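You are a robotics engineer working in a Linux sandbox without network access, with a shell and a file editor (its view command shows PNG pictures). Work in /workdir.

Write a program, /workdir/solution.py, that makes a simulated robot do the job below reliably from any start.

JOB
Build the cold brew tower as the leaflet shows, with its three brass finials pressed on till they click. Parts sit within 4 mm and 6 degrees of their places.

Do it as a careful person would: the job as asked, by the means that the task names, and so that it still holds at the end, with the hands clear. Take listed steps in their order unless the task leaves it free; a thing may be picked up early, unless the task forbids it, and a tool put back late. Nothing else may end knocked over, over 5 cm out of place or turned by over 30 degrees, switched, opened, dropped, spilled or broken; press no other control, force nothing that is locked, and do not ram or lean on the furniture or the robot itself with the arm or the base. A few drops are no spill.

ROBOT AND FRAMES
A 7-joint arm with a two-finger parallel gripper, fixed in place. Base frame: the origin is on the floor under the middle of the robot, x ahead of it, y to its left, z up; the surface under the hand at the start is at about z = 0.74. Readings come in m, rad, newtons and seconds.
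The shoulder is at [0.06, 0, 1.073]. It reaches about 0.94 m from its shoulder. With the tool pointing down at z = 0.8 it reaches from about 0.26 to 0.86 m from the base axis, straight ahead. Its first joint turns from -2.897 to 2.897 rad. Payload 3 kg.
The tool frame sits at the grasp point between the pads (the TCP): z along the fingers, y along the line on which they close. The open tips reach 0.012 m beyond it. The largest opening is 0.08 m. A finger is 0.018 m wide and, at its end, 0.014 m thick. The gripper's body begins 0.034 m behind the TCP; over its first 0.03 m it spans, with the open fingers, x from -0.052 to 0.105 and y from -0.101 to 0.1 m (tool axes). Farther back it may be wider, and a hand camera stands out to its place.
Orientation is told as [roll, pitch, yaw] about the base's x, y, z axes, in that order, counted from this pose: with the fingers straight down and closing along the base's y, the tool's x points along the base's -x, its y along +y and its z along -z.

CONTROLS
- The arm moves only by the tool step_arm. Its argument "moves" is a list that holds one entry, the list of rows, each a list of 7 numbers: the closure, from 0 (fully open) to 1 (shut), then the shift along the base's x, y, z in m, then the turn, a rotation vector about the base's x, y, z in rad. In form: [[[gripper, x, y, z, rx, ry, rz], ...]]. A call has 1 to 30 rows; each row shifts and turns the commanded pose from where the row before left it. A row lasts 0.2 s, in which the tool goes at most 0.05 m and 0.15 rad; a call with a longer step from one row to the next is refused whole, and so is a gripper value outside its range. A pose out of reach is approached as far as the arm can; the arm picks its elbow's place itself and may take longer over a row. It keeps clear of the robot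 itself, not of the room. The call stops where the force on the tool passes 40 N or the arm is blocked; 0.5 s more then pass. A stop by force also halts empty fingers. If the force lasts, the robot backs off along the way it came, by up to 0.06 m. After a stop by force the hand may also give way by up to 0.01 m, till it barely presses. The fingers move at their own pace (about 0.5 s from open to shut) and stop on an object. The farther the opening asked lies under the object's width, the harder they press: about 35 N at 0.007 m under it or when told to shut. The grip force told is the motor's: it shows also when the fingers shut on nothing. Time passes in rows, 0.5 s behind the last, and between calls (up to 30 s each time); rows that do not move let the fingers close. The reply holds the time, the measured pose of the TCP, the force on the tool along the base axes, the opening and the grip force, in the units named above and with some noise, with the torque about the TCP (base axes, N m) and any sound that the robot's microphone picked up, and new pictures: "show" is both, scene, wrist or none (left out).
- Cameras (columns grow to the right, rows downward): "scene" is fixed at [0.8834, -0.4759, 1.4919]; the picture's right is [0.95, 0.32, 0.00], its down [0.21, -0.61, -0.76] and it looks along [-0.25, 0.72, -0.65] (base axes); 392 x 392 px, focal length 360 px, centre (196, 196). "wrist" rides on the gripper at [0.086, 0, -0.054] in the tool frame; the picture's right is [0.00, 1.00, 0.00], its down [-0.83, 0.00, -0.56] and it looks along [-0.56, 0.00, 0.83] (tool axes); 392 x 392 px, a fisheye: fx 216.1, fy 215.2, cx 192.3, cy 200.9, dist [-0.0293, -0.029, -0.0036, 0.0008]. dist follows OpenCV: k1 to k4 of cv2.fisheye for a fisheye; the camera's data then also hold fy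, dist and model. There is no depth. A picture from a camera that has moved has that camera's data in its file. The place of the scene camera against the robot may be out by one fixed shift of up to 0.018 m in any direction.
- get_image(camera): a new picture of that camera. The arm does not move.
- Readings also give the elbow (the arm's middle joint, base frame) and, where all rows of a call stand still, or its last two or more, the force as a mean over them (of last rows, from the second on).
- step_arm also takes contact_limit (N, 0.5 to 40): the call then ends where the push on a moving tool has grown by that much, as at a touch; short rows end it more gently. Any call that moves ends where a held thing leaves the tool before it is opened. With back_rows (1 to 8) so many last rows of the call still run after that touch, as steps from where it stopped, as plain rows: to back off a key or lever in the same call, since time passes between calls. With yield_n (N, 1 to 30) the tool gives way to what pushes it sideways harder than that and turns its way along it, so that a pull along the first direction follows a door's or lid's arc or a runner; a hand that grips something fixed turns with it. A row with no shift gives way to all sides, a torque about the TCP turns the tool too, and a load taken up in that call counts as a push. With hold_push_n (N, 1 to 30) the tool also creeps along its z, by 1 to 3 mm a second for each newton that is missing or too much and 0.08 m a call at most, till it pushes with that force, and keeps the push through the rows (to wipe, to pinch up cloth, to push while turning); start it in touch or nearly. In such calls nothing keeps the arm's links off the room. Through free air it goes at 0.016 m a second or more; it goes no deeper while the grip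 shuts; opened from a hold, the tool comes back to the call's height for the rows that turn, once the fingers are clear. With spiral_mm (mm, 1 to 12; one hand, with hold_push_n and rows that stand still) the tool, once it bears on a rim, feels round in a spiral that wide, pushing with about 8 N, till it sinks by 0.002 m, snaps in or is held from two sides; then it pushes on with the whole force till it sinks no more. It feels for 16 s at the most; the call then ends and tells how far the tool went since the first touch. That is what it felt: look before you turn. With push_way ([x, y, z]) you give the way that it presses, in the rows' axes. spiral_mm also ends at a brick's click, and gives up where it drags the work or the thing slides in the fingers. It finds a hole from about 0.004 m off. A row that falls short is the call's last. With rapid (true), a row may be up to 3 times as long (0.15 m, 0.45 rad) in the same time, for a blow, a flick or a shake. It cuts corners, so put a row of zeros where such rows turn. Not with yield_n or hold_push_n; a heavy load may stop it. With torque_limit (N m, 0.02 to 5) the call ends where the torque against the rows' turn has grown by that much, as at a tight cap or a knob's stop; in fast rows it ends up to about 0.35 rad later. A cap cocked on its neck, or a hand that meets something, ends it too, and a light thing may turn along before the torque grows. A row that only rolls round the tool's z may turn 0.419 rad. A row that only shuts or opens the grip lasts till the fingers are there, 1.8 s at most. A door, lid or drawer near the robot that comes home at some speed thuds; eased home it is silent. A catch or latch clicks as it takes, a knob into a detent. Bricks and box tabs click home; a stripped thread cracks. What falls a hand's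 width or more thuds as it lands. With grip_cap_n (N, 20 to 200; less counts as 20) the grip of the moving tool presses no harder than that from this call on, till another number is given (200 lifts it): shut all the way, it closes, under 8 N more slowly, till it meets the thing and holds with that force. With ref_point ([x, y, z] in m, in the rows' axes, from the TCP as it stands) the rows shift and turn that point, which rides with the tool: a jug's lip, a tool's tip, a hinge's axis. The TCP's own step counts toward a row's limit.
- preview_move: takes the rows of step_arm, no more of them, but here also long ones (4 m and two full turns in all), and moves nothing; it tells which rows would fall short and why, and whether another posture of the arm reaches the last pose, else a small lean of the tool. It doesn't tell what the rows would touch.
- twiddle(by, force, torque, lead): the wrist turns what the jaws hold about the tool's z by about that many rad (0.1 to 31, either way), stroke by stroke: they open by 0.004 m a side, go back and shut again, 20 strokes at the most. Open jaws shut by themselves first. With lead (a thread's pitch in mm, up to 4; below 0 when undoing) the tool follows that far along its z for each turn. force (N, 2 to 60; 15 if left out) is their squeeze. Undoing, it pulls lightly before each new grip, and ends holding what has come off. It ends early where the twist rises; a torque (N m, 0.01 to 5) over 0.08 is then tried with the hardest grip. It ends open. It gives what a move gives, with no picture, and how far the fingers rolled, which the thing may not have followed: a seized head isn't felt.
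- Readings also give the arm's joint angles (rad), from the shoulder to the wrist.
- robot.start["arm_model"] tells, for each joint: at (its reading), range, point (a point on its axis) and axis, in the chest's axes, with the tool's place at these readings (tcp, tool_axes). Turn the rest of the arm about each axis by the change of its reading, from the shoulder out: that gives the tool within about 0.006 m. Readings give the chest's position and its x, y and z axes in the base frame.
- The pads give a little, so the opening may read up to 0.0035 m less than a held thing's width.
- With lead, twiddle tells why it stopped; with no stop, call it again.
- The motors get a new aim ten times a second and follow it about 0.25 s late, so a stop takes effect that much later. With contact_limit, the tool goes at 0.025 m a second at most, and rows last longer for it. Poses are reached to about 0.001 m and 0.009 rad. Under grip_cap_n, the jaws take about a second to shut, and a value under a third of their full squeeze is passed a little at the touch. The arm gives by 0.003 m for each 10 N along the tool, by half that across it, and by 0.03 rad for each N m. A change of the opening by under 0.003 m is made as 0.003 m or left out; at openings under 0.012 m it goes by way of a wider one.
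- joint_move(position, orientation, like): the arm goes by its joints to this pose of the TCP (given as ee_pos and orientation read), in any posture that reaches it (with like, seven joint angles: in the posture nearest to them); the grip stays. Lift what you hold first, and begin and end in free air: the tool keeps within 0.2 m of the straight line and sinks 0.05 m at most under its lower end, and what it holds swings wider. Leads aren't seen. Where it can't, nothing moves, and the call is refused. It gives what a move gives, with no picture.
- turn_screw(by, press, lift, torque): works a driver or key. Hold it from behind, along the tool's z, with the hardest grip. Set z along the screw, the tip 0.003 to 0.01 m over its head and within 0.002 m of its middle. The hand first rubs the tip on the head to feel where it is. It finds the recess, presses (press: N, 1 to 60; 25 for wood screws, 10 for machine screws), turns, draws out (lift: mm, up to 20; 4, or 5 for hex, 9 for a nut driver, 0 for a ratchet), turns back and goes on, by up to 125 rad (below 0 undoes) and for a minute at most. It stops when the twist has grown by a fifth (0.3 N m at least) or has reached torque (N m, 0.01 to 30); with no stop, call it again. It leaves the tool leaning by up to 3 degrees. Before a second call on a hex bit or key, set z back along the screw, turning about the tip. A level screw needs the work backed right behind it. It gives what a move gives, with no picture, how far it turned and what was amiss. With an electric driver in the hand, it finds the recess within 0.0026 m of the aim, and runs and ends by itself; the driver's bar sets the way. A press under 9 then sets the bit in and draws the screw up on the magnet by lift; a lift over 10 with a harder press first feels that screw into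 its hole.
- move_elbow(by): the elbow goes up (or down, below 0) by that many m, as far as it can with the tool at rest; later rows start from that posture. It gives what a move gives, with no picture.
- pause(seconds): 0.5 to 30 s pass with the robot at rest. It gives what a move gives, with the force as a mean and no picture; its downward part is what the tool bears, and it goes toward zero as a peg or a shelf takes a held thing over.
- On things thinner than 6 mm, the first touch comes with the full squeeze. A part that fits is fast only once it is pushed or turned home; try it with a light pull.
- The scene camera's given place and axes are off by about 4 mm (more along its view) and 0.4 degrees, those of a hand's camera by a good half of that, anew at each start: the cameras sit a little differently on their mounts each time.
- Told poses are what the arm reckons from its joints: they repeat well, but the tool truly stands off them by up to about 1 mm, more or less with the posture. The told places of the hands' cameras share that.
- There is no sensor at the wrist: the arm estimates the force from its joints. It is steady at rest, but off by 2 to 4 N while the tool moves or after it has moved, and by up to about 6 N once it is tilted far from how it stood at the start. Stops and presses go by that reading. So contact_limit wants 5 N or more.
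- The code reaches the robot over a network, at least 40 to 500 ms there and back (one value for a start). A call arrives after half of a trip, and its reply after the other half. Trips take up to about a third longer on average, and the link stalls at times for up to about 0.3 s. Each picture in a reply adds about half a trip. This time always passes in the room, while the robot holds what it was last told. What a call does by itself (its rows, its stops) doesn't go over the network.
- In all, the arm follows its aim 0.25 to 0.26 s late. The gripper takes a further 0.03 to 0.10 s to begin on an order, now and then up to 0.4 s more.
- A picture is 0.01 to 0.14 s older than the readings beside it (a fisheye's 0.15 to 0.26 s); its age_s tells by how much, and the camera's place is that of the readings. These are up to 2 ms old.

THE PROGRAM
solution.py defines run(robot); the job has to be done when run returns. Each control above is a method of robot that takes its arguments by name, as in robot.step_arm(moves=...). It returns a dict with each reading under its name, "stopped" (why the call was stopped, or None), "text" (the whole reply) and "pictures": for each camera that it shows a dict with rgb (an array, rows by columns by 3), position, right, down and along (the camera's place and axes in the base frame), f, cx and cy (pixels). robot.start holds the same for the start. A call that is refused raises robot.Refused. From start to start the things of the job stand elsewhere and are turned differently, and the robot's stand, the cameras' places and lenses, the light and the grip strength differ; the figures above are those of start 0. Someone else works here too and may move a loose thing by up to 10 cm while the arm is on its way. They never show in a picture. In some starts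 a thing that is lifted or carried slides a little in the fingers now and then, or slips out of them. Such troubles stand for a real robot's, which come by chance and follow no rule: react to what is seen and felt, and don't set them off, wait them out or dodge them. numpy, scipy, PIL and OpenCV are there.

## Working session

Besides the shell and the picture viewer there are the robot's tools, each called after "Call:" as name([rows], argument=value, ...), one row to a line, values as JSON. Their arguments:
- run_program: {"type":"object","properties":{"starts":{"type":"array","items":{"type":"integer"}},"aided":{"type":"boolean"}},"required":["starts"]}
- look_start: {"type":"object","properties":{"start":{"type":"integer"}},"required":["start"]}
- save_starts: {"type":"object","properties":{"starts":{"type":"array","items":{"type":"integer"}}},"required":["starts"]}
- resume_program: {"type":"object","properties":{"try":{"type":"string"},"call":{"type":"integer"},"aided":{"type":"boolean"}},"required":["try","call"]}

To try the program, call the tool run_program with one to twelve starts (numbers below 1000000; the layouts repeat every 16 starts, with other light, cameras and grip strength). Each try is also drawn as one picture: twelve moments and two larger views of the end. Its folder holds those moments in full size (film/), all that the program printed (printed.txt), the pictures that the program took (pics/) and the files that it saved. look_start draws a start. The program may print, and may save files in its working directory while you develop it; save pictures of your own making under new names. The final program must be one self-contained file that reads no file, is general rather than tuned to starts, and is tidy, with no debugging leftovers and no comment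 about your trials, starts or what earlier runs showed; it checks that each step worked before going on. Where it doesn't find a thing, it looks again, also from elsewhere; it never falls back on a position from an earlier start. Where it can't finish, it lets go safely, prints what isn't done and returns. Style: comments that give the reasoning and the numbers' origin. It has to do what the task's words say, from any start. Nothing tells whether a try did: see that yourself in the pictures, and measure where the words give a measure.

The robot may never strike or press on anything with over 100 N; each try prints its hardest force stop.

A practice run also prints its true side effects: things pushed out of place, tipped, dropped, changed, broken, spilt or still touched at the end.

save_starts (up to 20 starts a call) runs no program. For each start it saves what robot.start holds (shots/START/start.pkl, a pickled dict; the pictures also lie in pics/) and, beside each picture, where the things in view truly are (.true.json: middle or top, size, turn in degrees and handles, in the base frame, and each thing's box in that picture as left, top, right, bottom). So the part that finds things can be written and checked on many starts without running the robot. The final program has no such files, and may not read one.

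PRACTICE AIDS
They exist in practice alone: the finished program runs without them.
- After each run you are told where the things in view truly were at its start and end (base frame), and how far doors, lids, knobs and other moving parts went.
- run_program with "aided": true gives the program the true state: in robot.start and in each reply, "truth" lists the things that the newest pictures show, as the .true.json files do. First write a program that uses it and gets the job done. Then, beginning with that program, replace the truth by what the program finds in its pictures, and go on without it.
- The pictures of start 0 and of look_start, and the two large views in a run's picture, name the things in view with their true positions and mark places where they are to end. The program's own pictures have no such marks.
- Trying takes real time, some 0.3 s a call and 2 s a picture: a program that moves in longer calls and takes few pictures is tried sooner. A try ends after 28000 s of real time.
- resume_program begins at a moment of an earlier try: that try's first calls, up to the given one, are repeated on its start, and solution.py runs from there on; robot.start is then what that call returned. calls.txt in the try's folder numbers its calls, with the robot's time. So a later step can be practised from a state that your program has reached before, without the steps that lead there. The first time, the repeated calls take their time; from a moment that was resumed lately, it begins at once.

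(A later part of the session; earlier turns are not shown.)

```bash
cd /workdir && ls runs/020_start24 runs/020_start24/film && cat src/a_shapes.py src/b_view.py
```

```text
runs/020_start24:
calls.txt
film
film.png
log.pkl
pics
printed.txt
solution.py
states.pkl

runs/020_start24/film:
00_365s.png
01_405s.png
02_451s.png
03_477s.png
04_531s.png
05_590s.png
06_657s.png
07_734s.png
08_815s.png
09_859s.png
10_956s.png
11_1031s.png
"""Build the cold brew tower in the order of the leaflet.

The wrist camera maps the table and is calibrated on the round base.  Every
part then goes through the same cycle: look, grip, measure it in the hand,
measure its seat, lower it under a force guard, check the depth, let go and
look again.  Lengths are in metres, angles in radians, all in the base frame.
"""
from dataclasses import dataclass, replace

import cv2
import numpy as np
from scipy.optimize import least_squares
from scipy.spatial.transform import Rotation

TABLE = 0.74                             # height of the table top
SHOULDER = np.array([0.06, 0.0, 1.073])
UP = np.array([0.0, 0.0, 1.0])
THIRDS = np.arange(3) * 2 * np.pi / 3    # the tower has three-fold symmetry


class Trouble(Exception):
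    """A step did not work; the text says what was seen or felt."""


def turn(yaw=0.0, pitch=0.0):
    """Rotation by pitch about y, then by yaw about z."""
    c, s, cp, sp = np.cos(yaw), np.sin(yaw), np.cos(pitch), np.sin(pitch)
    return np.array([[c * cp, -s, c * sp], [s * cp, c, s * sp], [-sp, 0, cp]])


def heading(angle):
    angle = np.asarray(angle, float)
    return np.stack([np.cos(angle), np.sin(angle), 0 * angle], -1)


def wrap(angle, period=2 * np.pi):
    return (angle + period / 2) % period - period / 2


def polar(point):
    """Distance and azimuth of a point from the shoulder's upright axis."""
    dx, dy = point[0] - SHOULDER[0], point[1] - SHOULDER[1]
    return np.hypot(dx, dy), np.arctan2(dy, dx)


def apart(a, b):
    return np.hypot(a[0] - b[0], a[1] - b[1])


# --------------------------------------------------------------------------
# The kit.  Sizes are measured from close wrist pictures of each part and from
# the jaws' opening on it.  A part's frame has its origin under its middle.
# --------------------------------------------------------------------------

SPACING = 0.0015    # between outline points: about 3 px at working distance
PITCH = 0.068       # radius of the circle on which the three posts stand
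PIN = 0.0049        # radius of pins, tenons and the valve needle
POST = 0.0094       # radius of a post's wooden body


def ring(r, z, x=0.0, y=0.0):
    """Points and tangents of a level circle."""
    angles = np.linspace(0, 2 * np.pi, int(np.clip(2 * np.pi * r / SPACING, 16, 140)), False)
    return heading(angles) * r + [x, y, z], heading(angles + np.pi / 2)


def segment(a, b):
    a, b = np.array(a, float), np.array(b, float)
    length = np.linalg.norm(b - a)
    count = int(np.clip(length / SPACING, 3, 40))
    along = (np.arange(count)[:, None] + 0.5) / count
    return a + along * (b - a), np.tile((b - a) / length, (count, 1))


@dataclass
class Shape:
    """What a kind of part looks like, what room it takes and how it is held."""
    height: float
    solid: list          # upright cylinders (x, y, r, bottom, top)
    edges: list = ()     # sharp edges, as (points, tangents)
    walls: list = ()     # cylinders (x, y, r, bottom, top) seen by their sides
    domes: list = ()     # half balls (x, y, r, z of the middle)
    width: float = 0.0   # between the pads
    tips: float = 0.0    # height of the fingertips over the part's foot
    clear: bool = False  # glass hides nothing behind it

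    def outline(self, eye):
        """Points and tangents of all edges and silhouettes seen from eye."""
        curves = list(self.edges)
        for x, y, r, bottom, top in self.walls:
            toward = np.arctan2(eye[1] - y, eye[0] - x)
            if apart(eye, (x, y)) > 1.3 * r:
                aside = np.arccos(r / apart(eye, (x, y)))
                for side in heading([toward - aside, toward + aside]) * r + [x, y, 0]:
                    curves.append(segment(side + bottom * UP, side + top * UP))
        for x, y, r, z in self.domes:
            sight = eye - [x, y, z]
            distance = np.linalg.norm(sight)
            axes = np.linalg.svd(sight[None])[2][[1, 2, 0]]
            points, tangents = ring(r * np.sqrt(1 - (r / distance) ** 2), 0)
            points = points @ axes + sight * (r / distance) ** 2
            upper = points[:, 2] > 0
            curves.append((points[upper] + [x, y, z], tangents[upper] @ axes))
        return np.vstack([c[0] for c in curves]), np.vstack([c[1] for c in curves])


def post_shape(tenon, sleeve, shoulder, top):
    """A wooden body with a tenon or a brass sleeve below and a chamfered pin on top."""
    body, pin = (0, 0, POST, tenon, shoulder), (0, 0, PIN, shoulder, top - 0.0015)
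    rings = {(POST, tenon), (POST, sleeve), (POST, shoulder), (PIN, shoulder), (PIN, top - 0.0015), (0.0034, top)}
    return Shape(top, [body, pin, (0, 0, PIN, 0, tenon), (0, 0, 0.0034, shoulder, top)],
                 [ring(*size) for size in sorted(rings)], [body, pin], width=2 * POST, tips=shoulder - 0.018)


def lid_shape(r, hole):
    """A flange of 9 mm on a plug; the fingertips stay just over the flange's edge."""
    flange = (0, 0, r, 0.007, 0.016)
    return Shape(0.016, [flange, (0, 0, r - 0.004, 0, 0.007)],
                 [ring(r, 0.016), ring(r, 0.007), ring(hole, 0.016)], [flange], width=2 * r, tips=0.0075)


def glass_shape(r, height, band, foot):
    """A glass with walls of 3 mm and a coloured band, maybe on a narrower foot."""
    return Shape(height, [(0, 0, r, foot, height), (0, 0, 0.022, 0, foot)],
                 [ring(r, band - 0.0022), ring(r, band + 0.0022), ring(r, height), ring(r - 0.003, height)],
                 [(0, 0, r, foot, height)], width=2 * r, tips=height - 0.022, clear=True)


def shelf_shape():
    """A ring with three arms 30 mm wide, each with a hole for a pin."""
    top, outer, half = 0.012, 0.0405, 0.015
    edges, solid = [ring(0.0235, top)], [(0, 0, outer, 0, top)]
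    rim, rim_tangents = ring(outer, top)
    bare = np.abs(wrap(np.arctan2(rim[:, 1], rim[:, 0]), THIRDS[1])) > 0.45
    edges.append((rim[bare], rim_tangents[bare]))
    for way, across in zip(heading(THIRDS), heading(THIRDS + np.pi / 2)):
        end, end_tangents = ring(half, top, *way[:2] * (PITCH - 0.0006))
        beyond = end @ way > PITCH
        edges += [ring(0.006, top, *way[:2] * PITCH), (end[beyond], end_tangents[beyond])]
        for side in (-half * across + top * UP, half * across + top * UP):
            edges.append(segment(side + outer * way, side + PITCH * way))
        solid += [(*way[:2] * r, half, 0, top) for r in (0.043, 0.055, PITCH)]
    return Shape(top, solid, edges, width=2 * half, tips=0.002)


# Places in the rack's frame: walnut posts and needle in one row at 50 mm,
# beech posts in a second row between them.  z is each part's foot.
RACK_PLACES = ([("walnut post", (x, 0.025, 0.008)) for x in (0.025, -0.025, -0.075)]
               + [("beech post", (x, -0.025, 0.024)) for x in (0.05, 0.0, -0.05)]
               + [("needle", (0.075, 0.025, 0.006))])
RACK_CORNERS = np.array([[x * 0.1, y * 0.05, 0.024] for x, y in ((1, 1), (-1, 1), (-1, -1), (1, -1))])

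SHAPES = {
    "base": Shape(0.026, [(0, 0, 0.09, 0.004, 0.026)],
                  [ring(0.09, 0.026), ring(0.09, 0.004), ring(0.03, 0.026)]
                  + [ring(0.0052, 0.026, *way[:2] * PITCH) for way in heading(THIRDS)]),
    "rack": Shape(0.024, [(x, y, 0.03, 0, 0.024) for x in (-0.08, -0.04, 0, 0.04, 0.08)
                          for y in (-0.028, 0.028)],
                  [segment(RACK_CORNERS[i - 1], RACK_CORNERS[i]) for i in range(4)]),
    "walnut post": post_shape(0.016, 0.016, 0.136, 0.162),
    "beech post": post_shape(0.0, 0.015, 0.100, 0.122),
    "needle": Shape(0.105, [(0, 0, PIN, 0, 0.105)], [ring(PIN, 0.105), ring(PIN, 0.0)],
                    [(0, 0, PIN, 0, 0.105)], width=2 * PIN, tips=0.083),
    "coaster": Shape(0.016, [(0, 0, 0.0289, 0, 0.016)],
                     [ring(0.0289, 0.016), ring(0.026, 0.016), ring(0.0289, 0.0013)],
                     [(0, 0, 0.0289, 0.001, 0.016)], width=0.058, tips=0.006),
    "carafe": glass_shape(0.025, 0.072, 0.058, 0.0),
    "grounds glass": glass_shape(0.027, 0.056, 0.046, 0.02),
    "water glass": glass_shape(0.029, 0.075, 0.065, 0.02),
    "white lid": lid_shape(0.025, 0.0079),
    "red lid": lid_shape(0.027, 0.0064),
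    "blue lid": lid_shape(0.029, 0.0064),
    "filter": Shape(0.080, [(0, 0, 0.0185, 0, 0.0048), (0, 0, 0.004, 0, 0.080)],
                    [ring(0.0185, 0.0048), ring(0.004, 0.0048), ring(0.0038, 0.080)], [(0, 0, 0.004, 0.005, 0.079)],
                    width=0.008, tips=0.058),
    "finial": Shape(0.024, [(0, 0, 0.0098, 0, 0.012), (0, 0, 0.0067, 0, 0.0205), (0, 0, 0.002, 0, 0.023)],
                    [ring(0.0098, 0.0013)], [(0, 0, 0.0098, 0.001, 0.012)], [(0, 0, 0.0095, 0.0138)],
                    width=0.0196, tips=0.002),
    "shelf": shelf_shape(),
}


@dataclass(eq=False)
class Part:
    """One thing on the table and where it is believed to be."""
    kind: str
    at: np.ndarray
    axes: np.ndarray
    built: bool = False

    @property
    def shape(self):
        return SHAPES[self.kind]

    @property
    def yaw(self):
        return np.arctan2(self.axes[1, 0], self.axes[0, 0])

    @property
    def racked(self):
        return not self.built and self.at[2] > TABLE + 0.003

    @property
    def lean(self):
        return np.arccos(min(self.axes[2, 2], 1.0))

    def point(self, local):
        return self.at + np.asarray(local, float) @ self.axes.T

    def cylinders(self):
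        """The room it takes, as rows (x, y, r, bottom, top) in the base frame."""
        solid = np.array(self.shape.solid, float)
        middles = self.point(np.c_[solid[:, :2], solid[:, 3:].mean(1)])
        half = (solid[:, 4] - solid[:, 3]) / 2
        return np.c_[middles[:, :2], solid[:, 2], middles[:, 2] - half, middles[:, 2] + half]


def standing(kind, xy, yaw=0.0, z=TABLE):
    return Part(kind, np.array([xy[0], xy[1], z]), turn(yaw))


def cylinders_of(parts):
    return np.vstack([part.cylinders() for part in parts] + [np.zeros((0, 5))])


# --------------------------------------------------------------------------
# Pictures, and fitting the outline of a part to their edges.
# --------------------------------------------------------------------------

FINGERS_DOWN = np.diag([-1.0, 1.0, -1.0])    # tool axes at orientation [0, 0, 0]


def tool_axes(reply):
    return Rotation.from_euler("xyz", reply["orientation"]).as_matrix() @ FINGERS_DOWN


def box_corners(x, y, z):
    return np.array([[a, b, c] for a in x for b in y for c in z])


class View:
    """A picture with its camera.  mount corrects the told camera: a shift and a
    turn in the camera's own axes, and a relative change of the focal length."""

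    def __init__(self, reply, camera, mount):
        self.picture = picture = reply["pictures"][camera]
        left, _, right = np.linalg.svd([picture["right"], picture["down"], picture["along"]])
        self.told_axes = left @ right
        self.rgb = np.asarray(picture["rgb"], np.float32)
        self.remount(mount)
        rows, columns = np.indices(self.rgb.shape[:2])
        self.free = np.ones(rows.shape, np.uint8)
        self.free[:3] = self.free[-3:] = self.free[:, :3] = self.free[:, -3:] = 0
        if camera == "wrist":
            self.mask_hand(reply, columns - picture["cx"], rows - picture["cy"])

    def remount(self, mount):
        self.eye = self.picture["position"] + mount[:3] @ self.told_axes
        self.axes = Rotation.from_rotvec(mount[3:6]).as_matrix() @ self.told_axes
        self.focal = (1 + mount[6]) * np.array([self.picture["f"], self.picture.get("fy", self.picture["f"])])

    def mask_hand(self, reply, du, dv):
        """Blank the lens's black rim, the gripper's body and the two fingers."""
        self.free[(np.hypot(du, dv) > 210) | (dv > 144 - 0.0022 * du ** 2)] = 0
        inner = reply["opening"] / 2
        for side in (-1, 1):
            pad = box_corners((-0.011, 0.011), (inner, inner + 0.018), (-0.010, 0.014))
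            root = box_corners((-0.013, 0.013), (inner + 0.002, inner + 0.034), (-0.036,))
            corners = np.vstack([pad, root]) * [1, side, 1] @ tool_axes(reply).T + reply["ee_pos"]
            cv2.fillConvexPoly(self.free, cv2.convexHull(self.project(corners).round().astype(np.int32)), 0)

    def project(self, points):
        local = (points - self.eye) @ self.axes.T
        off = np.hypot(local[..., 0], local[..., 1]) + 1e-12
        angle = np.minimum(np.arctan2(off, local[..., 2]), 1.5)
        if self.picture.get("model") == "fisheye":
            radius = angle * np.polyval([*self.picture["dist"][::-1], 1], angle ** 2)
        else:
            radius = np.tan(angle)
        centre = [self.picture["cx"], self.picture["cy"]]
        return centre + self.focal * local[..., :2] * (radius / off)[..., None]

    def shows(self, uv):
        return sample(self.free, uv, cv2.INTER_NEAREST) > 0

    def edge_near(self, uv, normal, reach):
        """Offset along each normal to the best colour step, and its strength."""
        steps = np.arange(-reach - 1, reach + 1.01, 0.5)
        line = uv[:, None] + steps[:, None] * normal[:, None]
        tangent = normal[:, None, ::-1] * [1, -1]
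        profile = np.mean([sample(self.rgb, line + k * tangent) for k in (-2, -1, 0, 1, 2)], 0)
        slope = np.linalg.norm(profile[:, 2:] - profile[:, :-2], axis=2)
        before, here, after = slope[:, :-2], slope[:, 1:-1], slope[:, 2:]
        peaks = here * (here >= before) * (here >= after)
        best = np.arange(len(uv)), (peaks * np.exp(-0.5 * (steps[2:-2] / reach) ** 2)).argmax(1)
        bend = np.minimum(before - 2 * here + after, -1e-6)[best]
        refine = np.clip(0.25 * (before - after)[best] / bend, -0.5, 0.5)
        return steps[2:-2][best[1]] + refine, peaks[best]


def sample(image, uv, how=cv2.INTER_LINEAR):
    """The image's values at pixel positions given as one or two axes of points."""
    grid = np.asarray(uv, np.float32)
    values = cv2.remap(image, grid if grid.ndim == 3 else grid[None], None, how)
    return values if grid.ndim == 3 else values[0]


def hidden(points, eye, cylinders):
    """Which points lie behind one of the upright cylinders, seen from eye."""
    x, y, r, bottom, top = cylinders.T[:, :, None]
    way = eye - points
    # The stretch of each sight line that runs at the cylinder's height, kept
    # 0.3 mm inside it so that a cylinder does not hide its own outline.
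    rise = np.where(np.abs(way[:, 2]) < 1e-6, 1e-6, way[:, 2])
    ends = (np.stack([bottom + 3e-4, top - 3e-4]) - points[:, 2]) / rise
    first, last = np.maximum(ends.min(0), 0), np.minimum(ends.max(0), 1)
    dx, dy = points[:, 0] - x, points[:, 1] - y
    nearest = np.clip(-(dx * way[:, 0] + dy * way[:, 1]) / (way[:, 0] ** 2 + way[:, 1] ** 2 + 1e-12), first, last)
    return ((first < last) & (np.hypot(dx + nearest * way[:, 0], dy + nearest * way[:, 1]) < r - 3e-4)).any(0)


def visible_outline(view, part, others):
    """Outline points of the part that the view shows, in the part's frame, and
    their normals in the picture."""
    eye = (view.eye - part.at) @ part.axes
    points, tangents = part.shape.outline(eye)
    uv = view.project(part.point(points))
    along = view.project(part.point(points + 1e-4 * tangents)) - uv
    normals = along[:, ::-1] * [1, -1] / (np.linalg.norm(along, axis=1, keepdims=True) + 1e-12)
    seen = view.shows(uv)
    seen &= ~hidden(part.point(points), view.eye, cylinders_of(o for o in others if not o.shape.clear))
    if not part.shape.clear:
        seen &= ~hidden(points, eye, np.array(part.shape.solid, float))
    return points[seen], normals[seen]


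def nudged(part, change, frame, pivot):
    """The part shifted and turned about pivot; change is told in frame's axes."""
    rotation = Rotation.from_rotvec(frame @ change[3:6]).as_matrix()
    return replace(part, at=pivot + rotation @ (part.at - pivot) + frame @ change[:3], axes=rotation @ part.axes)


def fit_edges(views, others, apply, start, spread, reaches):
    """Robust Gauss-Newton fit of an outline to the edges of some views.

    apply(values) gives the part for the unknowns; spread is how far each may
    be from zero.  Returns the values and the share of the outline that lies
    on an edge."""
    values, free = np.array(start, float), np.flatnonzero(spread)
    support = 0.0
    for reach in reaches:
        part, found = apply(values), []
        for view in views:
            points, normals = visible_outline(view, part, others)
            if len(points):
                uv = view.project(part.point(points))
                offset, strength = view.edge_near(uv, normals, reach)
                found.append((view, points, normals, uv + offset[:, None] * normals, strength))
        if sum(len(f[1]) for f in found) < 12:
            return values, 0.0

        def misses(trial):
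            moved = apply(trial)
            return np.concatenate([((view.project(moved.point(points)) - edge) * normals).sum(1)
                                   for view, points, normals, edge, _ in found])

        strength = np.concatenate([f[4] for f in found])
        trust = strength ** 2 / (strength ** 2 + 6.0 ** 2)    # grain alone makes steps of about 3 levels
        miss = misses(values)
        slopes = np.stack([(misses(values + 1e-5 * np.eye(len(values))[i]) - miss) / 1e-5 for i in free], 1)
        step = np.zeros(len(free))
        for _ in range(6):
            weight = trust / (1 + ((miss + slopes @ step) / (0.2 * reach)) ** 2)
            normal = slopes.T @ (slopes * weight[:, None]) + np.diag(spread[free] ** -2)
            step = -np.linalg.solve(normal, slopes.T @ (weight * miss) + values[free] / spread[free] ** 2)
        values[free] += step
        support = np.mean((np.abs(miss + slopes @ step) < 0.8) * trust)
    return values, support


def edge_scores(view, points, normals, hypotheses):
    """How strongly the picture changes across the outline, for each of many
    placings of it; hypotheses maps the points to (placings, points, 3)."""
    smooth = cv2.GaussianBlur(view.rgb, (0, 0), 1.0)
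    uv = view.project(hypotheses(points))
    slope = np.linalg.norm(sample(smooth, uv + normals) - sample(smooth, uv - normals), axis=2)
    return (slope / (slope + 12.0)).sum(1)    # saturates, so that one strong edge cannot win alone


def measure(views, part, others, spread, search=(), frame=np.eye(3), pivot=None):
    """Find the part near where it is believed to be.

    spread holds the likely errors of its shift and turn in frame's axes (0 for
    none); search lists (index, values) to be tried in all combinations first.
    Returns the corrected part and the share of its outline that was found."""
    pivot = part.at if pivot is None else pivot
    starts = [np.zeros(6)]
    if search:
        cells = np.indices([len(values) for _, values in search]).reshape(len(search), -1).T
        grid = np.zeros((len(cells), 6))
        for column, (index, values) in enumerate(search):
            grid[:, index] = values[cells[:, column]]
        rotations = Rotation.from_rotvec(grid[:, 3:] @ frame.T).as_matrix().transpose(0, 2, 1)
        shifts = pivot + grid[:, None, :3] @ frame.T
        score = np.zeros(len(grid))
        for view in views:
            points, normals = visible_outline(view, part, others)
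            if len(points):
                score += edge_scores(view, points, normals, lambda p: (part.point(p) - pivot) @ rotations + shifts)
        # Rings lie close together, so the three best distinct placings all get a fit.
        for _ in range(3):
            best = score.argmax()
            starts.append(grid[best])
            score[np.abs(cells - cells[best]).max(1) <= 1] = -1
    fits = [fit_edges(views, others, lambda v: nudged(part, v, frame, pivot), start, np.array(spread, float),
                      (3, 2, 2, 1.5, 1.5)) for start in starts]
    # A fit from the believed place wins a near tie.
    values, support = fits[np.argmax([fit[1] + 0.04 * (number == 0) for number, fit in enumerate(fits)])]
    return nudged(part, values, frame, pivot), support


def in_sight(view, part, others):
    """The share of the part's outline that the view should show."""
    whole = part.shape.outline((view.eye - part.at) @ part.axes)[0]
    return len(visible_outline(view, part, others)[0]) / len(whole)


def span(reach, step):
    return np.arange(-reach, reach + step / 2, step)


def calibrate(views, base, others, mount, doubt):
    """Fit the wrist camera's mount and the base's place to views of the base;
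    mount is the best guess so far, and doubt scales how far it may be out.
    Returns the mount, the base and the share of its outline that was found."""
    base = standing("base", base.at, base.yaw)

    def apply(values):
        for view in views:
            view.remount(mount + values[6:])
        return nudged(base, values, np.eye(3), base.at)

    # Each view is first matched on its own, as the mount may be off by 1 cm.
    marks = np.vstack([heading(THIRDS) * PITCH, heading(THIRDS + np.pi) * PITCH]) + 0.026 * UP
    search = [(0, span(0.016, 0.002)), (1, span(0.016, 0.002)), (5, span(0.08, 0.04))]
    pixels = []
    for view in views:
        found, _ = measure([view], base, others, (0.01, 0.01, 0.005, 0, 0, 0.1), search)
        pixels.append(view.project(found.point(marks)))
    # The camera sits some 3 mm and 0.3 degrees off its told place.
    spread = np.r_[0.01, 0.01, 1e-6, 1e-6, 1e-6, 0.1, doubt * np.array([0.003] * 3 + [0.005] * 3 + [0.002])]

    def misses(scaled):
        points = apply(scaled * spread).point(marks)
        return np.r_[np.ravel([view.project(points) - uv for view, uv in zip(views, pixels)]), 0.2 * scaled]

    start = least_squares(misses, np.zeros(13), loss="soft_l1", f_scale=0.5).x * spread
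    values, support = fit_edges(views, others, apply, start, spread, (2, 2, 1.5, 1.5))
    return mount + values[6:], apply(values), support
```

```bash
cd /workdir && cat src/c_map.py src/d_room.py src/e_arm.py
```

```text
# --------------------------------------------------------------------------
# Finding things on the table, to within a few millimetres.
# --------------------------------------------------------------------------

CELL = 0.002
LEAFLET_HALF = 0.21    # the leaflet is an A3 sheet that leans back by 30 degrees

# Bigger and plainer things come first, as each find blanks out its place.
LOOSE_KINDS = ["shelf", "shelf", "red lid", "blue lid", "coaster", "white lid", "grounds glass",
               "water glass", "carafe", "filter", "finial", "finial", "finial"]


def ramp(value, low, high):
    return np.clip((value - low) / (high - low), 0, 1)


def tints(rgb):
    """Warmth (red over blue), greenness and lightness as logarithms, so that
    light and colour cast only add a constant to them."""
    red, green, blue = np.moveaxis(np.log(rgb + 6), -1, 0)
    return np.stack([red - blue, green - (red + blue) / 2, (red + green + blue) / 3], -1)


def mean_over(image, inside, reach):
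    """Mean of the image over a figure round each cell; inside(x, y) draws it."""
    kernel = inside(*np.meshgrid(*[span(CELL * np.ceil(reach / CELL), CELL)] * 2)).astype(np.float32)
    return cv2.filter2D(image.astype(np.float32), -1, kernel / kernel.sum())


def ring_mean(image, inner, outer):
    return mean_over(image, lambda x, y: (np.hypot(x, y) >= inner) & (np.hypot(x, y) <= outer), outer)


def box_mean(image, yaw, xs, ys):
    def inside(x, y):
        along, across = x * np.cos(yaw) + y * np.sin(yaw), y * np.cos(yaw) - x * np.sin(yaw)
        return (along >= xs[0]) & (along <= xs[1]) & (across >= ys[0]) & (across <= ys[1])
    return mean_over(image, inside, np.hypot(np.abs(xs).max(), np.abs(ys).max()))


class TableMap:
    """Views laid over each other as seen from straight above.  What is at the
    chosen height comes out sharp; colours are told against the table's."""

    def __init__(self, views, middle, reach):
        x, y = np.meshgrid(middle[0] + span(reach, CELL), middle[1] + span(reach, CELL))
        self.cells = np.stack([x, y, np.full_like(x, TABLE)], -1)
        self.views = [(view, self.against_table(view)) for view in views]
        self.layers = {}

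    @staticmethod
    def against_table(view):
        """The table is the one large bluish surface under the camera."""
        colours = tints(view.rgb)
        under = np.stack(np.meshgrid(span(0.6, 0.01), span(0.6, 0.01), [0.0]), -1)[:, :, 0]
        uv = view.project(under * (view.eye[2] - TABLE + 0.1) / 0.4 + [*view.eye[:2], TABLE])
        seen = sample(colours, uv)[view.shows(uv)]
        cool = np.percentile(seen[:, 0], 10)
        return colours - np.median(seen[np.abs(seen[:, 0] - cool) < 0.1], 0)

    def layer(self, height):
        """Warmth, greenness and lightness on a level plane; near views count most."""
        if height not in self.layers:
            total, weights = np.zeros(self.cells.shape, np.float32), np.zeros(self.cells.shape[:2], np.float32)
            for view, colours in self.views:
                reach = 2.5 * (view.eye[2] - TABLE)
                near = np.ix_(np.abs(self.cells[:, 0, 1] - view.eye[1]) < reach,
                              np.abs(self.cells[0, :, 0] - view.eye[0]) < reach)
                points = self.cells[near] + height * UP
                if points.size:
                    uv = view.project(points)
                    weight = view.shows(uv) * (0.3 / np.linalg.norm(points - view.eye, axis=-1)) ** 4
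                    total[near] += weight[..., None] * sample(colours, uv)
                    weights[near] += weight
            unseen = weights == 0
            total[unseen], weights[unseen] = (0.3, 0, -2), 1    # nothing in the kit is this dark
            self.layers[height] = np.moveaxis(total / weights[..., None], -1, 0)
        return self.layers[height]

    def bare(self, height=0.0):
        warm, green, light = self.layer(height)
        return ramp(np.abs(warm), 0.18, 0.09) * ramp(light, -1.2, -0.9)

    def walnut(self, height):
        warm, green, light = self.layer(height)
        return ramp(warm, 0.22, 0.4) * ramp(green, 0.0, -0.025) * ramp(green, -0.2, -0.13) * ramp(light, 0.2, 0.0)

    def band(self, signal, r):
        """How much a thin circle stands out on both sides, all the way round."""
        stands_out = []
        for middle in np.arange(8) * np.pi / 4:
            inner, on, outer = (
                mean_over(signal, lambda x, y: (np.abs(np.hypot(x, y) - radius) < 0.0014)
                          & (np.abs(wrap(np.arctan2(y, x) - middle)) < np.pi / 8), r + 0.006)
                for radius in (r - 0.0045, r, r + 0.0045))
            stands_out.append(on - np.maximum(inner, outer))
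        return np.sort(stands_out, 0)[1:-1].mean(0)

    def score(self, kind, yaw):
        """How well the kind fits at each cell: about 1 on it, about 0 elsewhere.
        The limits lie between the table's colour and that of the material."""
        if kind == "base":
            return ring_mean(self.walnut(0.026), 0, 0.085) - ring_mean(self.walnut(0.026), 0.1, 0.115)
        if kind == "shelf":
            wood = self.walnut(0.012)
            arms = np.min([box_mean(wood, yaw + third, (0.04, 0.078), (-0.012, 0.012)) for third in THIRDS], 0)
            gaps = np.mean([box_mean(wood, yaw + third, (-0.075, -0.05), (-0.02, 0.02)) for third in THIRDS], 0)
            return (arms + ring_mean(wood, 0.026, 0.038)) / 2 - (gaps + ring_mean(wood, 0, 0.014)) / 2
        if kind == "rack":
            warm, green, _ = self.layer(0.024)
            wood = ramp(warm, 0.4, 0.65) * ramp(green, -0.05, -0.01)
            return 2 * box_mean(wood, yaw, (-0.1, 0.1), (-0.05, 0.05)) - 1.6 * box_mean(wood, yaw, (-0.115, 0.115), (-0.065, 0.065))
        if kind == "leaflet":    # the middle of its foot line, with yaw pointing into it
            warm, _, light = self.layer(0.0)
            paper = ramp(warm, 0.1, 0.2) * ramp(light, -0.05, 0.15)
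            return (box_mean(paper, yaw, (0, 0.03), (-LEAFLET_HALF, LEAFLET_HALF))
                    * box_mean(self.bare(), yaw, (-0.02, 0), (-LEAFLET_HALF, LEAFLET_HALF)))
        shape = SHAPES[kind]
        r = shape.solid[0][2]
        if shape.clear:
            warm, green, _ = self.layer(round(np.mean([edge[0][0, 2] for edge in shape.edges[:2]]), 3))
            signal = {"carafe": 40 * warm, "grounds glass": 10 * warm - 20 * green,
                      "water glass": -20 * warm - 20 * green}[kind]
            green = self.layer(0.03)[1]    # the glass itself is a little greener than the table
            tint = ramp(ring_mean(green, 0, r) - np.minimum(ring_mean(green, r + 0.01, r + 0.025), 0.01), -0.004, 0.012)
            return (self.band(signal, r) * (0.2 + 0.8 * tint if kind == "carafe" else 1)
                    * ramp(ring_mean(self.bare(), 0, 0.05), 0.15, 0.45))
        if shape.height > 0.1:    # only on its axis is a post wood or brass at every height
            slices = [ramp(self.layer(height)[0], 0.2, 0.4) for height in (0.025, 0.06, 0.095)]
            return (np.min([ring_mean(cut, 0, 0.7 * r) for cut in slices], 0)
                    - np.min([ring_mean(cut, r + 0.005, r + 0.012) for cut in slices], 0))
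        height = {"filter": 0.004, "finial": 0.012}.get(kind, 0.016)
        warm, green, light = self.layer(height)
        pale = ramp(warm, 0.08, 0.15) * ramp(warm, 0.5, 0.35)
        material = {"red lid": ramp(warm, 0.3, 0.6) * ramp(green, -0.12, -0.2),
                    "blue lid": ramp(warm, -0.15, -0.3),
                    "coaster": ramp(warm, 0.5, 0.68) * ramp(green, -0.05, -0.015),
                    "white lid": pale * ramp(light, 0.1, 0.35),
                    "filter": pale * ramp(light, -0.5, -0.25),
                    "finial": ramp(warm, 0.35, 0.65) * ramp(green, -0.01, 0.04)}[kind]
        hole = 0.009 if kind.endswith("lid") else 0
        return (ring_mean(material, hole, r - 0.001) - ring_mean(material, r + 0.004, r + 0.012)) \
            * ramp(ring_mean(self.bare(), r + 0.01, r + 0.03), 0.1, 0.3)

    def inland(self):
        """Distance from each cell to the table's edge; negative off the table."""
        bare = cv2.morphologyEx((self.bare() > 0.5).astype(np.uint8), cv2.MORPH_OPEN, np.ones((9, 9), np.uint8))
        patches = cv2.findContours(bare, cv2.RETR_EXTERNAL, cv2.CHAIN_APPROX_SIMPLE)[0]
        top = np.zeros_like(bare)
        cv2.fillConvexPoly(top, cv2.convexHull(max(patches, key=cv2.contourArea)), 1)
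        return CELL * (cv2.distanceTransform(top, cv2.DIST_L2, 5) - cv2.distanceTransform(1 - top, cv2.DIST_L2, 5))

    def room(self, cylinders):
        """Distance from each cell to the nearest of the cylinders."""
        room = np.full(self.cells.shape[:2], 1.0)
        for x, y, r, _, _ in cylinders:
            room = np.minimum(room, np.hypot(self.cells[..., 0] - x, self.cells[..., 1] - y) - r)
        return room

    def find(self, kind, others):
        """The best place for the kind that is not taken by others, and its score."""
        period = {"shelf": THIRDS[1], "rack": np.pi, "leaflet": 2 * np.pi}.get(kind, 0.1)
        radius = SHAPES[kind].solid[0][2] if kind in SHAPES else 0
        allowed = self.room(cylinders_of(others)) > radius - 0.005

        def best_at(yaw):
            score = self.score(kind, yaw) * allowed
            return score.max(), yaw, self.cells.reshape(-1, 3)[score.argmax()]

        best = max(map(best_at, np.arange(0, period, 0.2)), key=lambda b: b[0])
        if period > 0.1:
            best = max(map(best_at, best[1] + span(0.09, 0.03)), key=lambda b: b[0])
        return standing(kind, best[2], best[1]), best[0]


# --------------------------------------------------------------------------
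# Where the hand may go: reach, clearance, grips and routes.
# --------------------------------------------------------------------------

CAMERA_AHEAD = 0.086        # the wrist camera stands out this far along the tool's x
WRIST_REACH = 0.708         # shoulder to wrist; the links add up to 0.719
TWISTS = (-1.85, 3.4)       # tool yaw less azimuth that the last joint allows, 0.2 to spare
AMPLE = 0.012               # clearance beyond which a grip gets no better
TIGHT = 0.003               # least clearance that is accepted


@dataclass
class Pose:
    """A pose of the tool.  At twist 0 the camera is on the robot's side of the
    fingers; a positive pitch raises the camera and tips the fingers toward it.
    The tool never rolls, so the pads stay flat on upright sides."""
    tcp: np.ndarray
    yaw: float
    pitch: float = 0.0

    @property
    def axes(self):
        return turn(self.yaw, self.pitch) @ FINGERS_DOWN

    @property
    def twist(self):
        """Counted within the last joint's travel, so it is unambiguous."""
        middle = np.mean(TWISTS)
        return middle + wrap(self.yaw - polar(self.tcp)[1] - middle)

    def moved(self, shift):
        return replace(self, tcp=self.tcp + shift)

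    def at_height(self, z):
        return self.moved((z - self.tcp[2]) * UP)

    def wrist(self):
        """The wrist lies 0.207 behind the TCP and 0.088 toward the robot."""
        fingers, outward = self.axes[:, 2], heading(polar(self.tcp)[1])
        aside = outward - fingers * (outward @ fingers)
        return self.tcp - 0.207 * fingers - 0.088 * aside / np.linalg.norm(aside)

    def overreach(self):
        return np.linalg.norm(self.wrist() - SHOULDER) - WRIST_REACH

    def possible(self):
        near = polar(self.wrist())[0] < 0.17    # the hand would meet the robot's own column
        return self.overreach() <= 0 and not near and TWISTS[0] <= self.twist <= TWISTS[1]

    def within_reach(self):
        pose = self
        while pose.overreach() > 0 and polar(pose.tcp)[0] > 0.3:
            pose = pose.moved(-heading(polar(pose.tcp)[1]) * (pose.overreach() + 0.001))
        return pose


def facing(tcp, twist, pitch=0.0):
    return Pose(np.array(tcp, float), polar(tcp)[1] + twist, pitch)


def box_points(x, y, z, step=0.007):
    """Points on the faces of a box, as balls of no size."""
    axes = [np.linspace(*limits, int(np.ceil(abs(limits[1] - limits[0]) / step)) + 1) for limits in (x, y, z)]
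    grid = np.stack(np.meshgrid(*axes, [0.0], indexing="ij"), -1)[:, :, :, 0]
    skin = np.ones(grid.shape[:3], bool)
    skin[1:-1, 1:-1, 1:-1] = False
    return grid[skin]


# The hand in tool axes as balls (x, y, z, r), from the data sheet and from
# scene pictures: body, its thicker top, a box at the back, the camera with its
# stalk, then the arm's last link and the handle on it.
HAND = np.vstack([box_points((-0.021, 0.021), (-0.101, 0.101), (-0.035, -0.065), 0.009),
                  box_points((-0.028, 0.028), (-0.101, 0.101), (-0.08, -0.115), 0.014),
                  box_points((-0.053, -0.028), (-0.016, 0.016), (-0.048, -0.09), 0.009),
                  box_points((0.07, 0.112), (-0.016, 0.016), (-0.048, -0.09), 0.009),
                  [[0.045, 0, -0.1, 0.018], [0.07, 0, -0.095, 0.018], [0, 0, -0.15, 0.048],
                   [0, -0.06, -0.14, 0.036], [0, 0, -0.21, 0.06]]])
FINGER = np.vstack([box_points((-0.010, 0.010), (0, 0.015), (0.0127, -0.008), 0.005),
                    box_points((-0.011, 0.011), (0.002, 0.022), (-0.014, -0.019), 0.006),
                    box_points((-0.011, 0.011), (0.002, 0.027), (-0.025, -0.035), 0.006)])


def hand_balls(opening, held=None):
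    """The hand with its fingers, and with the part that it holds (in tool axes)."""
    finger = FINGER + [0, opening / 2, 0, 0]
    balls = [HAND, finger, finger * [1, -1, 1, 1]]
    for x, y, r, bottom, top in held.shape.solid if held else ():
        # Rings up the side, and more under the bottom, where a pin could strike.
        rings = [(r, z) for z in np.linspace(bottom, top, 2 + int((top - bottom) / 0.015))]
        for radius, z in rings + [(radius, bottom) for radius in np.arange(r - 0.009, 0, -0.009)]:
            points = held.point(heading(np.linspace(0, 2 * np.pi, 6 + int(radius / 0.002), False)) * radius + [x, y, z])
            balls.append(np.c_[points, np.zeros(len(points))])
    return np.vstack(balls)


def forearm_balls(pose):
    """Wrist to elbow, with the elbow up; the links are 0.327 and 0.393 long."""
    wrist = pose.wrist()
    reach = wrist - SHOULDER
    length = min(np.linalg.norm(reach), 0.719)
    way = reach / np.linalg.norm(reach)
    along = (length ** 2 + 0.327 ** 2 - 0.393 ** 2) / (2 * length)
    rise = UP - way * way[2]
    elbow = SHOULDER + along * way + np.sqrt(max(0.327 ** 2 - along ** 2, 0)) * rise / np.linalg.norm(rise)
    centres = wrist + np.linspace(0, 1, 10)[:, None] * (elbow - wrist)
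    return np.c_[centres, np.full(len(centres), 0.075)]


class Room:
    """The fixed surroundings: the leaflet, and the wall behind the table."""

    def __init__(self, table_map, leaflet):
        self.cells, self.inland, self.leaflet = table_map.cells, table_map.inland(), leaflet

    def from_edge(self, points):
        cell = (points[..., :2] - self.cells[0, 0, :2]) / CELL
        return sample(self.inland, np.clip(cell, 0, len(self.inland) - 1))

    def from_leaflet(self, points):
        if self.leaflet is None:
            return np.ones(points.shape[:-1])
        inward, aside, up = np.moveaxis((points - self.leaflet.at) @ self.leaflet.axes, -1, 0)
        # A sheet that rises at 60 degrees to 0.26; its ends are known less well.
        return np.max([0.5 * up - 0.866 * inward - 0.003, np.abs(aside) - LEAFLET_HALF - 0.015, up - 0.27], 0)

    def clearance(self, pose, balls, cylinders):
        """Least distance from hand and forearm to the cylinders and the room."""
        balls = np.vstack([np.c_[balls[:, :3] @ pose.axes.T + pose.tcp, balls[:, 3]], forearm_balls(pose)])
        points, radii = balls[:, :3], balls[:, 3]
        least = min((self.from_leaflet(points) - radii).min(), points[:len(HAND), 2].min() - TABLE)
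        far = np.hypot(*(points - SHOULDER)[:, :2].T) > 0.9    # only there can the table end at a wall
        if far.any():
            least = min(least, (self.from_edge(points[far]) - radii[far]).min())
        low = points[:, 2] - radii < cylinders[:, 4].max(initial=0) + 0.05
        if low.any():
            points, radii = points[low].astype(np.float32), radii[low]
            corner = np.abs(cylinders[:, :2] - pose.tcp[:2]).max(1) - cylinders[:, 2]
            x, y, r, bottom, top = cylinders[(corner < 0.22) | (cylinders[:, 4] > TABLE + 0.1)].T[:, :, None].astype(np.float32)
            out = np.hypot(points[:, 0] - x, points[:, 1] - y) - r
            over = np.maximum(points[:, 2] - top, bottom - points[:, 2])
            gaps = np.hypot(np.maximum(out, 0), np.maximum(over, 0)) + np.minimum(np.maximum(out, over), 0)
            least = (gaps - radii).min(initial=least)
        return least

    def shaft(self, pose, rise, balls, cylinders):
        """Least clearance on the way straight up from a pose."""
        if not pose.possible() or not pose.moved(rise * UP).possible():
            return -1.0
        least = 1.0
        for lift in np.linspace(0, rise, 2 + int(rise / 0.02)):
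            least = min(least, self.clearance(pose.moved(lift * UP), balls, cylinders))
            if least < 0:
                break
        return least

    def route(self, start, goal, balls, cylinders):
        """Legs of poses from start to goal: up, across and down, as low as is
        safe, and bowed toward the robot if the tower is in the way."""
        ends = [(pose, min(self.clearance(pose, balls, cylinders), 0.02)) for pose in (start, goal)]

        def spare(pose):
            # 25 mm are wanted in passing; near the ends, what the ends allow.
            wanted = min([0.025] + [gap - 0.002 + 0.3 * (apart(pose.tcp, end.tcp) + 0.1 * abs(wrap(pose.yaw - end.yaw)))
                                    for end, gap in ends])
            return self.clearance(pose, balls, cylinders) - wanted

        lowest, best = max(start.tcp[2], goal.tcp[2]), (-np.inf, None)
        if apart(start.tcp, goal.tcp) > 0.11:
            # Loose parts may be moved unseen, so long ways lead over the tallest (0.08).
            lowest = max(lowest, TABLE + 0.095 - min((balls[:, :3] @ pose.axes[2]).min() for pose in (start, goal)))
        options = [(height, bow) for height in np.arange(lowest, max(lowest, 1.25) + 0.01, 0.025) for bow in (0, 0.12, 0.3)]
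        for height, bow in sorted(options, key=lambda option: option[0] + 0.6 * option[1]):
            high = start.at_height(height), goal.at_height(height)
            legs = [sweep(start, high[0]), sweep(*high, bow), sweep(high[1], goal)]
            worst = np.inf
            for pose in (pose for leg in legs for pose in leg):
                worst = min(worst, spare(pose))
                if worst < best[0]:
                    break
            if worst >= 0:
                return legs
            best = max(best, (worst, legs), key=lambda b: b[0])
        if best[0] < -0.012:
            raise Trouble("no clear way for the hand")
        return best[1]


def sweep(start, goal, bow=0.0):
    """Poses round the shoulder from start to goal, 2.5 cm or 0.1 rad apart."""
    first, last = (np.array([*polar(pose.tcp), pose.tcp[2], pose.twist, pose.pitch]) for pose in (start, goal))
    change = np.abs(last - first)
    length = np.linalg.norm(change[:3] * [1, max(first[0], last[0]), 1]) + 2 * bow
    count = int(np.ceil(max(length / 0.025, (change[1] + change[3] + change[4]) / 0.1) - 1e-6))
    poses = []
    for share in np.arange(1, count + 1) / max(count, 1):
        r, azimuth, z, twist, pitch = first + share * (last - first)
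        r = max(r - bow * np.sin(np.pi * share), min(r, 0.36))
        poses.append(Pose(heading(azimuth) * r + [*SHOULDER[:2], z], azimuth + twist, pitch).within_reach())
    return poses


@dataclass
class Grip:
    """How the tool stands to an upright part.  arm is, for a shelf, the angle of
    the gripped arm from the tool's yaw; round parts are taken at their middle,
    or with the TCP a little behind it."""
    kind: str
    pitch: float
    arm: float = 0.0
    behind: float = 0.0

    @property
    def opening(self):
        return SHAPES[self.kind].width + 0.010    # 5 mm a side to come down with

    def pose(self, at, yaw):
        # The fingertips end 0.0127 beyond the TCP and are 0.018 wide; the
        # middle of the pads is 0.003 beyond it.
        dip = 0.0127 * np.cos(self.pitch) + 0.009 * abs(np.sin(self.pitch))
        tcp = at + (SHAPES[self.kind].tips + dip) * UP + (0.003 * np.sin(self.pitch) + self.behind) * heading(yaw)
        if self.kind == "shelf":
            tcp = tcp + 0.053 * heading(yaw + self.arm)    # between the ring and the arm's hole
        return Pose(tcp, yaw, self.pitch)

    def yaws(self, part):
        if self.kind == "shelf":
            return part.yaw + THIRDS - self.arm
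        return polar(part.at)[1] + np.arange(-10, 20) * np.pi / 18


def in_tool(part, tcp, axes):
    return replace(part, at=(part.at - tcp) @ axes, axes=axes.T @ part.axes)


def in_room(held, tcp, axes):
    return replace(held, at=tcp + axes @ held.at, axes=axes @ held.axes)


# --------------------------------------------------------------------------
# The arm.
# --------------------------------------------------------------------------

FULL_OPENING = 0.08
TOUCH = 6.0    # N; the force reading wanders by up to 4 N while the arm moves


class Arm:
    """Turns poses into rows.  Rows count from the commanded pose, so that is
    kept here; after a stop it is wherever the tool has come to rest."""

    def __init__(self, robot):
        self.robot = robot
        self.closure = float(np.clip(1 - robot.start["opening"] / FULL_OPENING, 0, 1))
        self.clicks = 0
        self.adopt(robot.start)

    def adopt(self, reply):
        self.reply = reply
        self.aim_tcp, self.aim_axes = self.tcp, self.axes

    @property
    def tcp(self):
        return np.array(self.reply["ee_pos"], float)

    @property
    def axes(self):
        return tool_axes(self.reply)

    @property
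    def opening(self):
        return self.reply["opening"]

    @property
    def pose(self):
        """The commanded pose."""
        across, fingers = self.aim_axes[:, 1], self.aim_axes[:, 2]
        yaw = np.arctan2(-across[0], across[1])
        return Pose(self.aim_tcp, yaw, np.arctan2(-fingers @ heading(yaw), -fingers[2]))

    def rows_to(self, pose, step):
        shift = pose.tcp - self.aim_tcp
        rotation = Rotation.from_matrix(pose.axes @ self.aim_axes.T).as_rotvec()
        count = int(np.ceil(max(np.linalg.norm(shift) / step, np.linalg.norm(rotation) / 0.12, 1)))
        self.aim_tcp, self.aim_axes = pose.tcp, pose.axes
        return [[self.closure, *shift / count, *rotation / count]] * count

    def move(self, poses=(), step=0.03, rest=0, show=None, **guard):
        """Go through the poses, then stand for rest rows.  Returns why the move
        was stopped, or None."""
        rows = [row for pose in poses for row in self.rows_to(pose, step)] + [[self.closure] + [0] * 6] * rest
        while rows:
            batch, rows = np.array(rows[:30], float).tolist(), rows[30:]
            extra = {"show": show} if show and not rows else {}
            self.reply = self.robot.step_arm(moves=[batch], **extra, **guard)
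            DEV.call(self, batch, guard)  #dev
            self.clicks += str(self.reply.get("heard", "")).count("click")
            if self.reply["stopped"]:
                self.adopt(self.reply)
                return self.reply["stopped"]
        # Free poses are reached to 1 mm and 0.009 rad; more means that a push has shifted the count.
        if np.linalg.norm(self.tcp - self.aim_tcp) > 0.0013 or np.linalg.norm(self.axes - self.aim_axes) > 0.018:
            self.adopt(self.reply)
        return None

    def jaws(self, opening, **options):
        self.closure = float(np.clip(1 - opening / FULL_OPENING, 0, 1))
        return self.move(rest=3, **options)

    def straighten(self):
        """The elbow drifts sideways as the wrist turns, which costs reach."""
        if abs(self.reply["joint angles"][2]) > 0.35:
            pose = self.pose
            self.adopt(self.robot.move_elbow(by=0.15))
            DEV.note("elbow", self.reply["joint angles"])  #dev
            self.move([pose])
```

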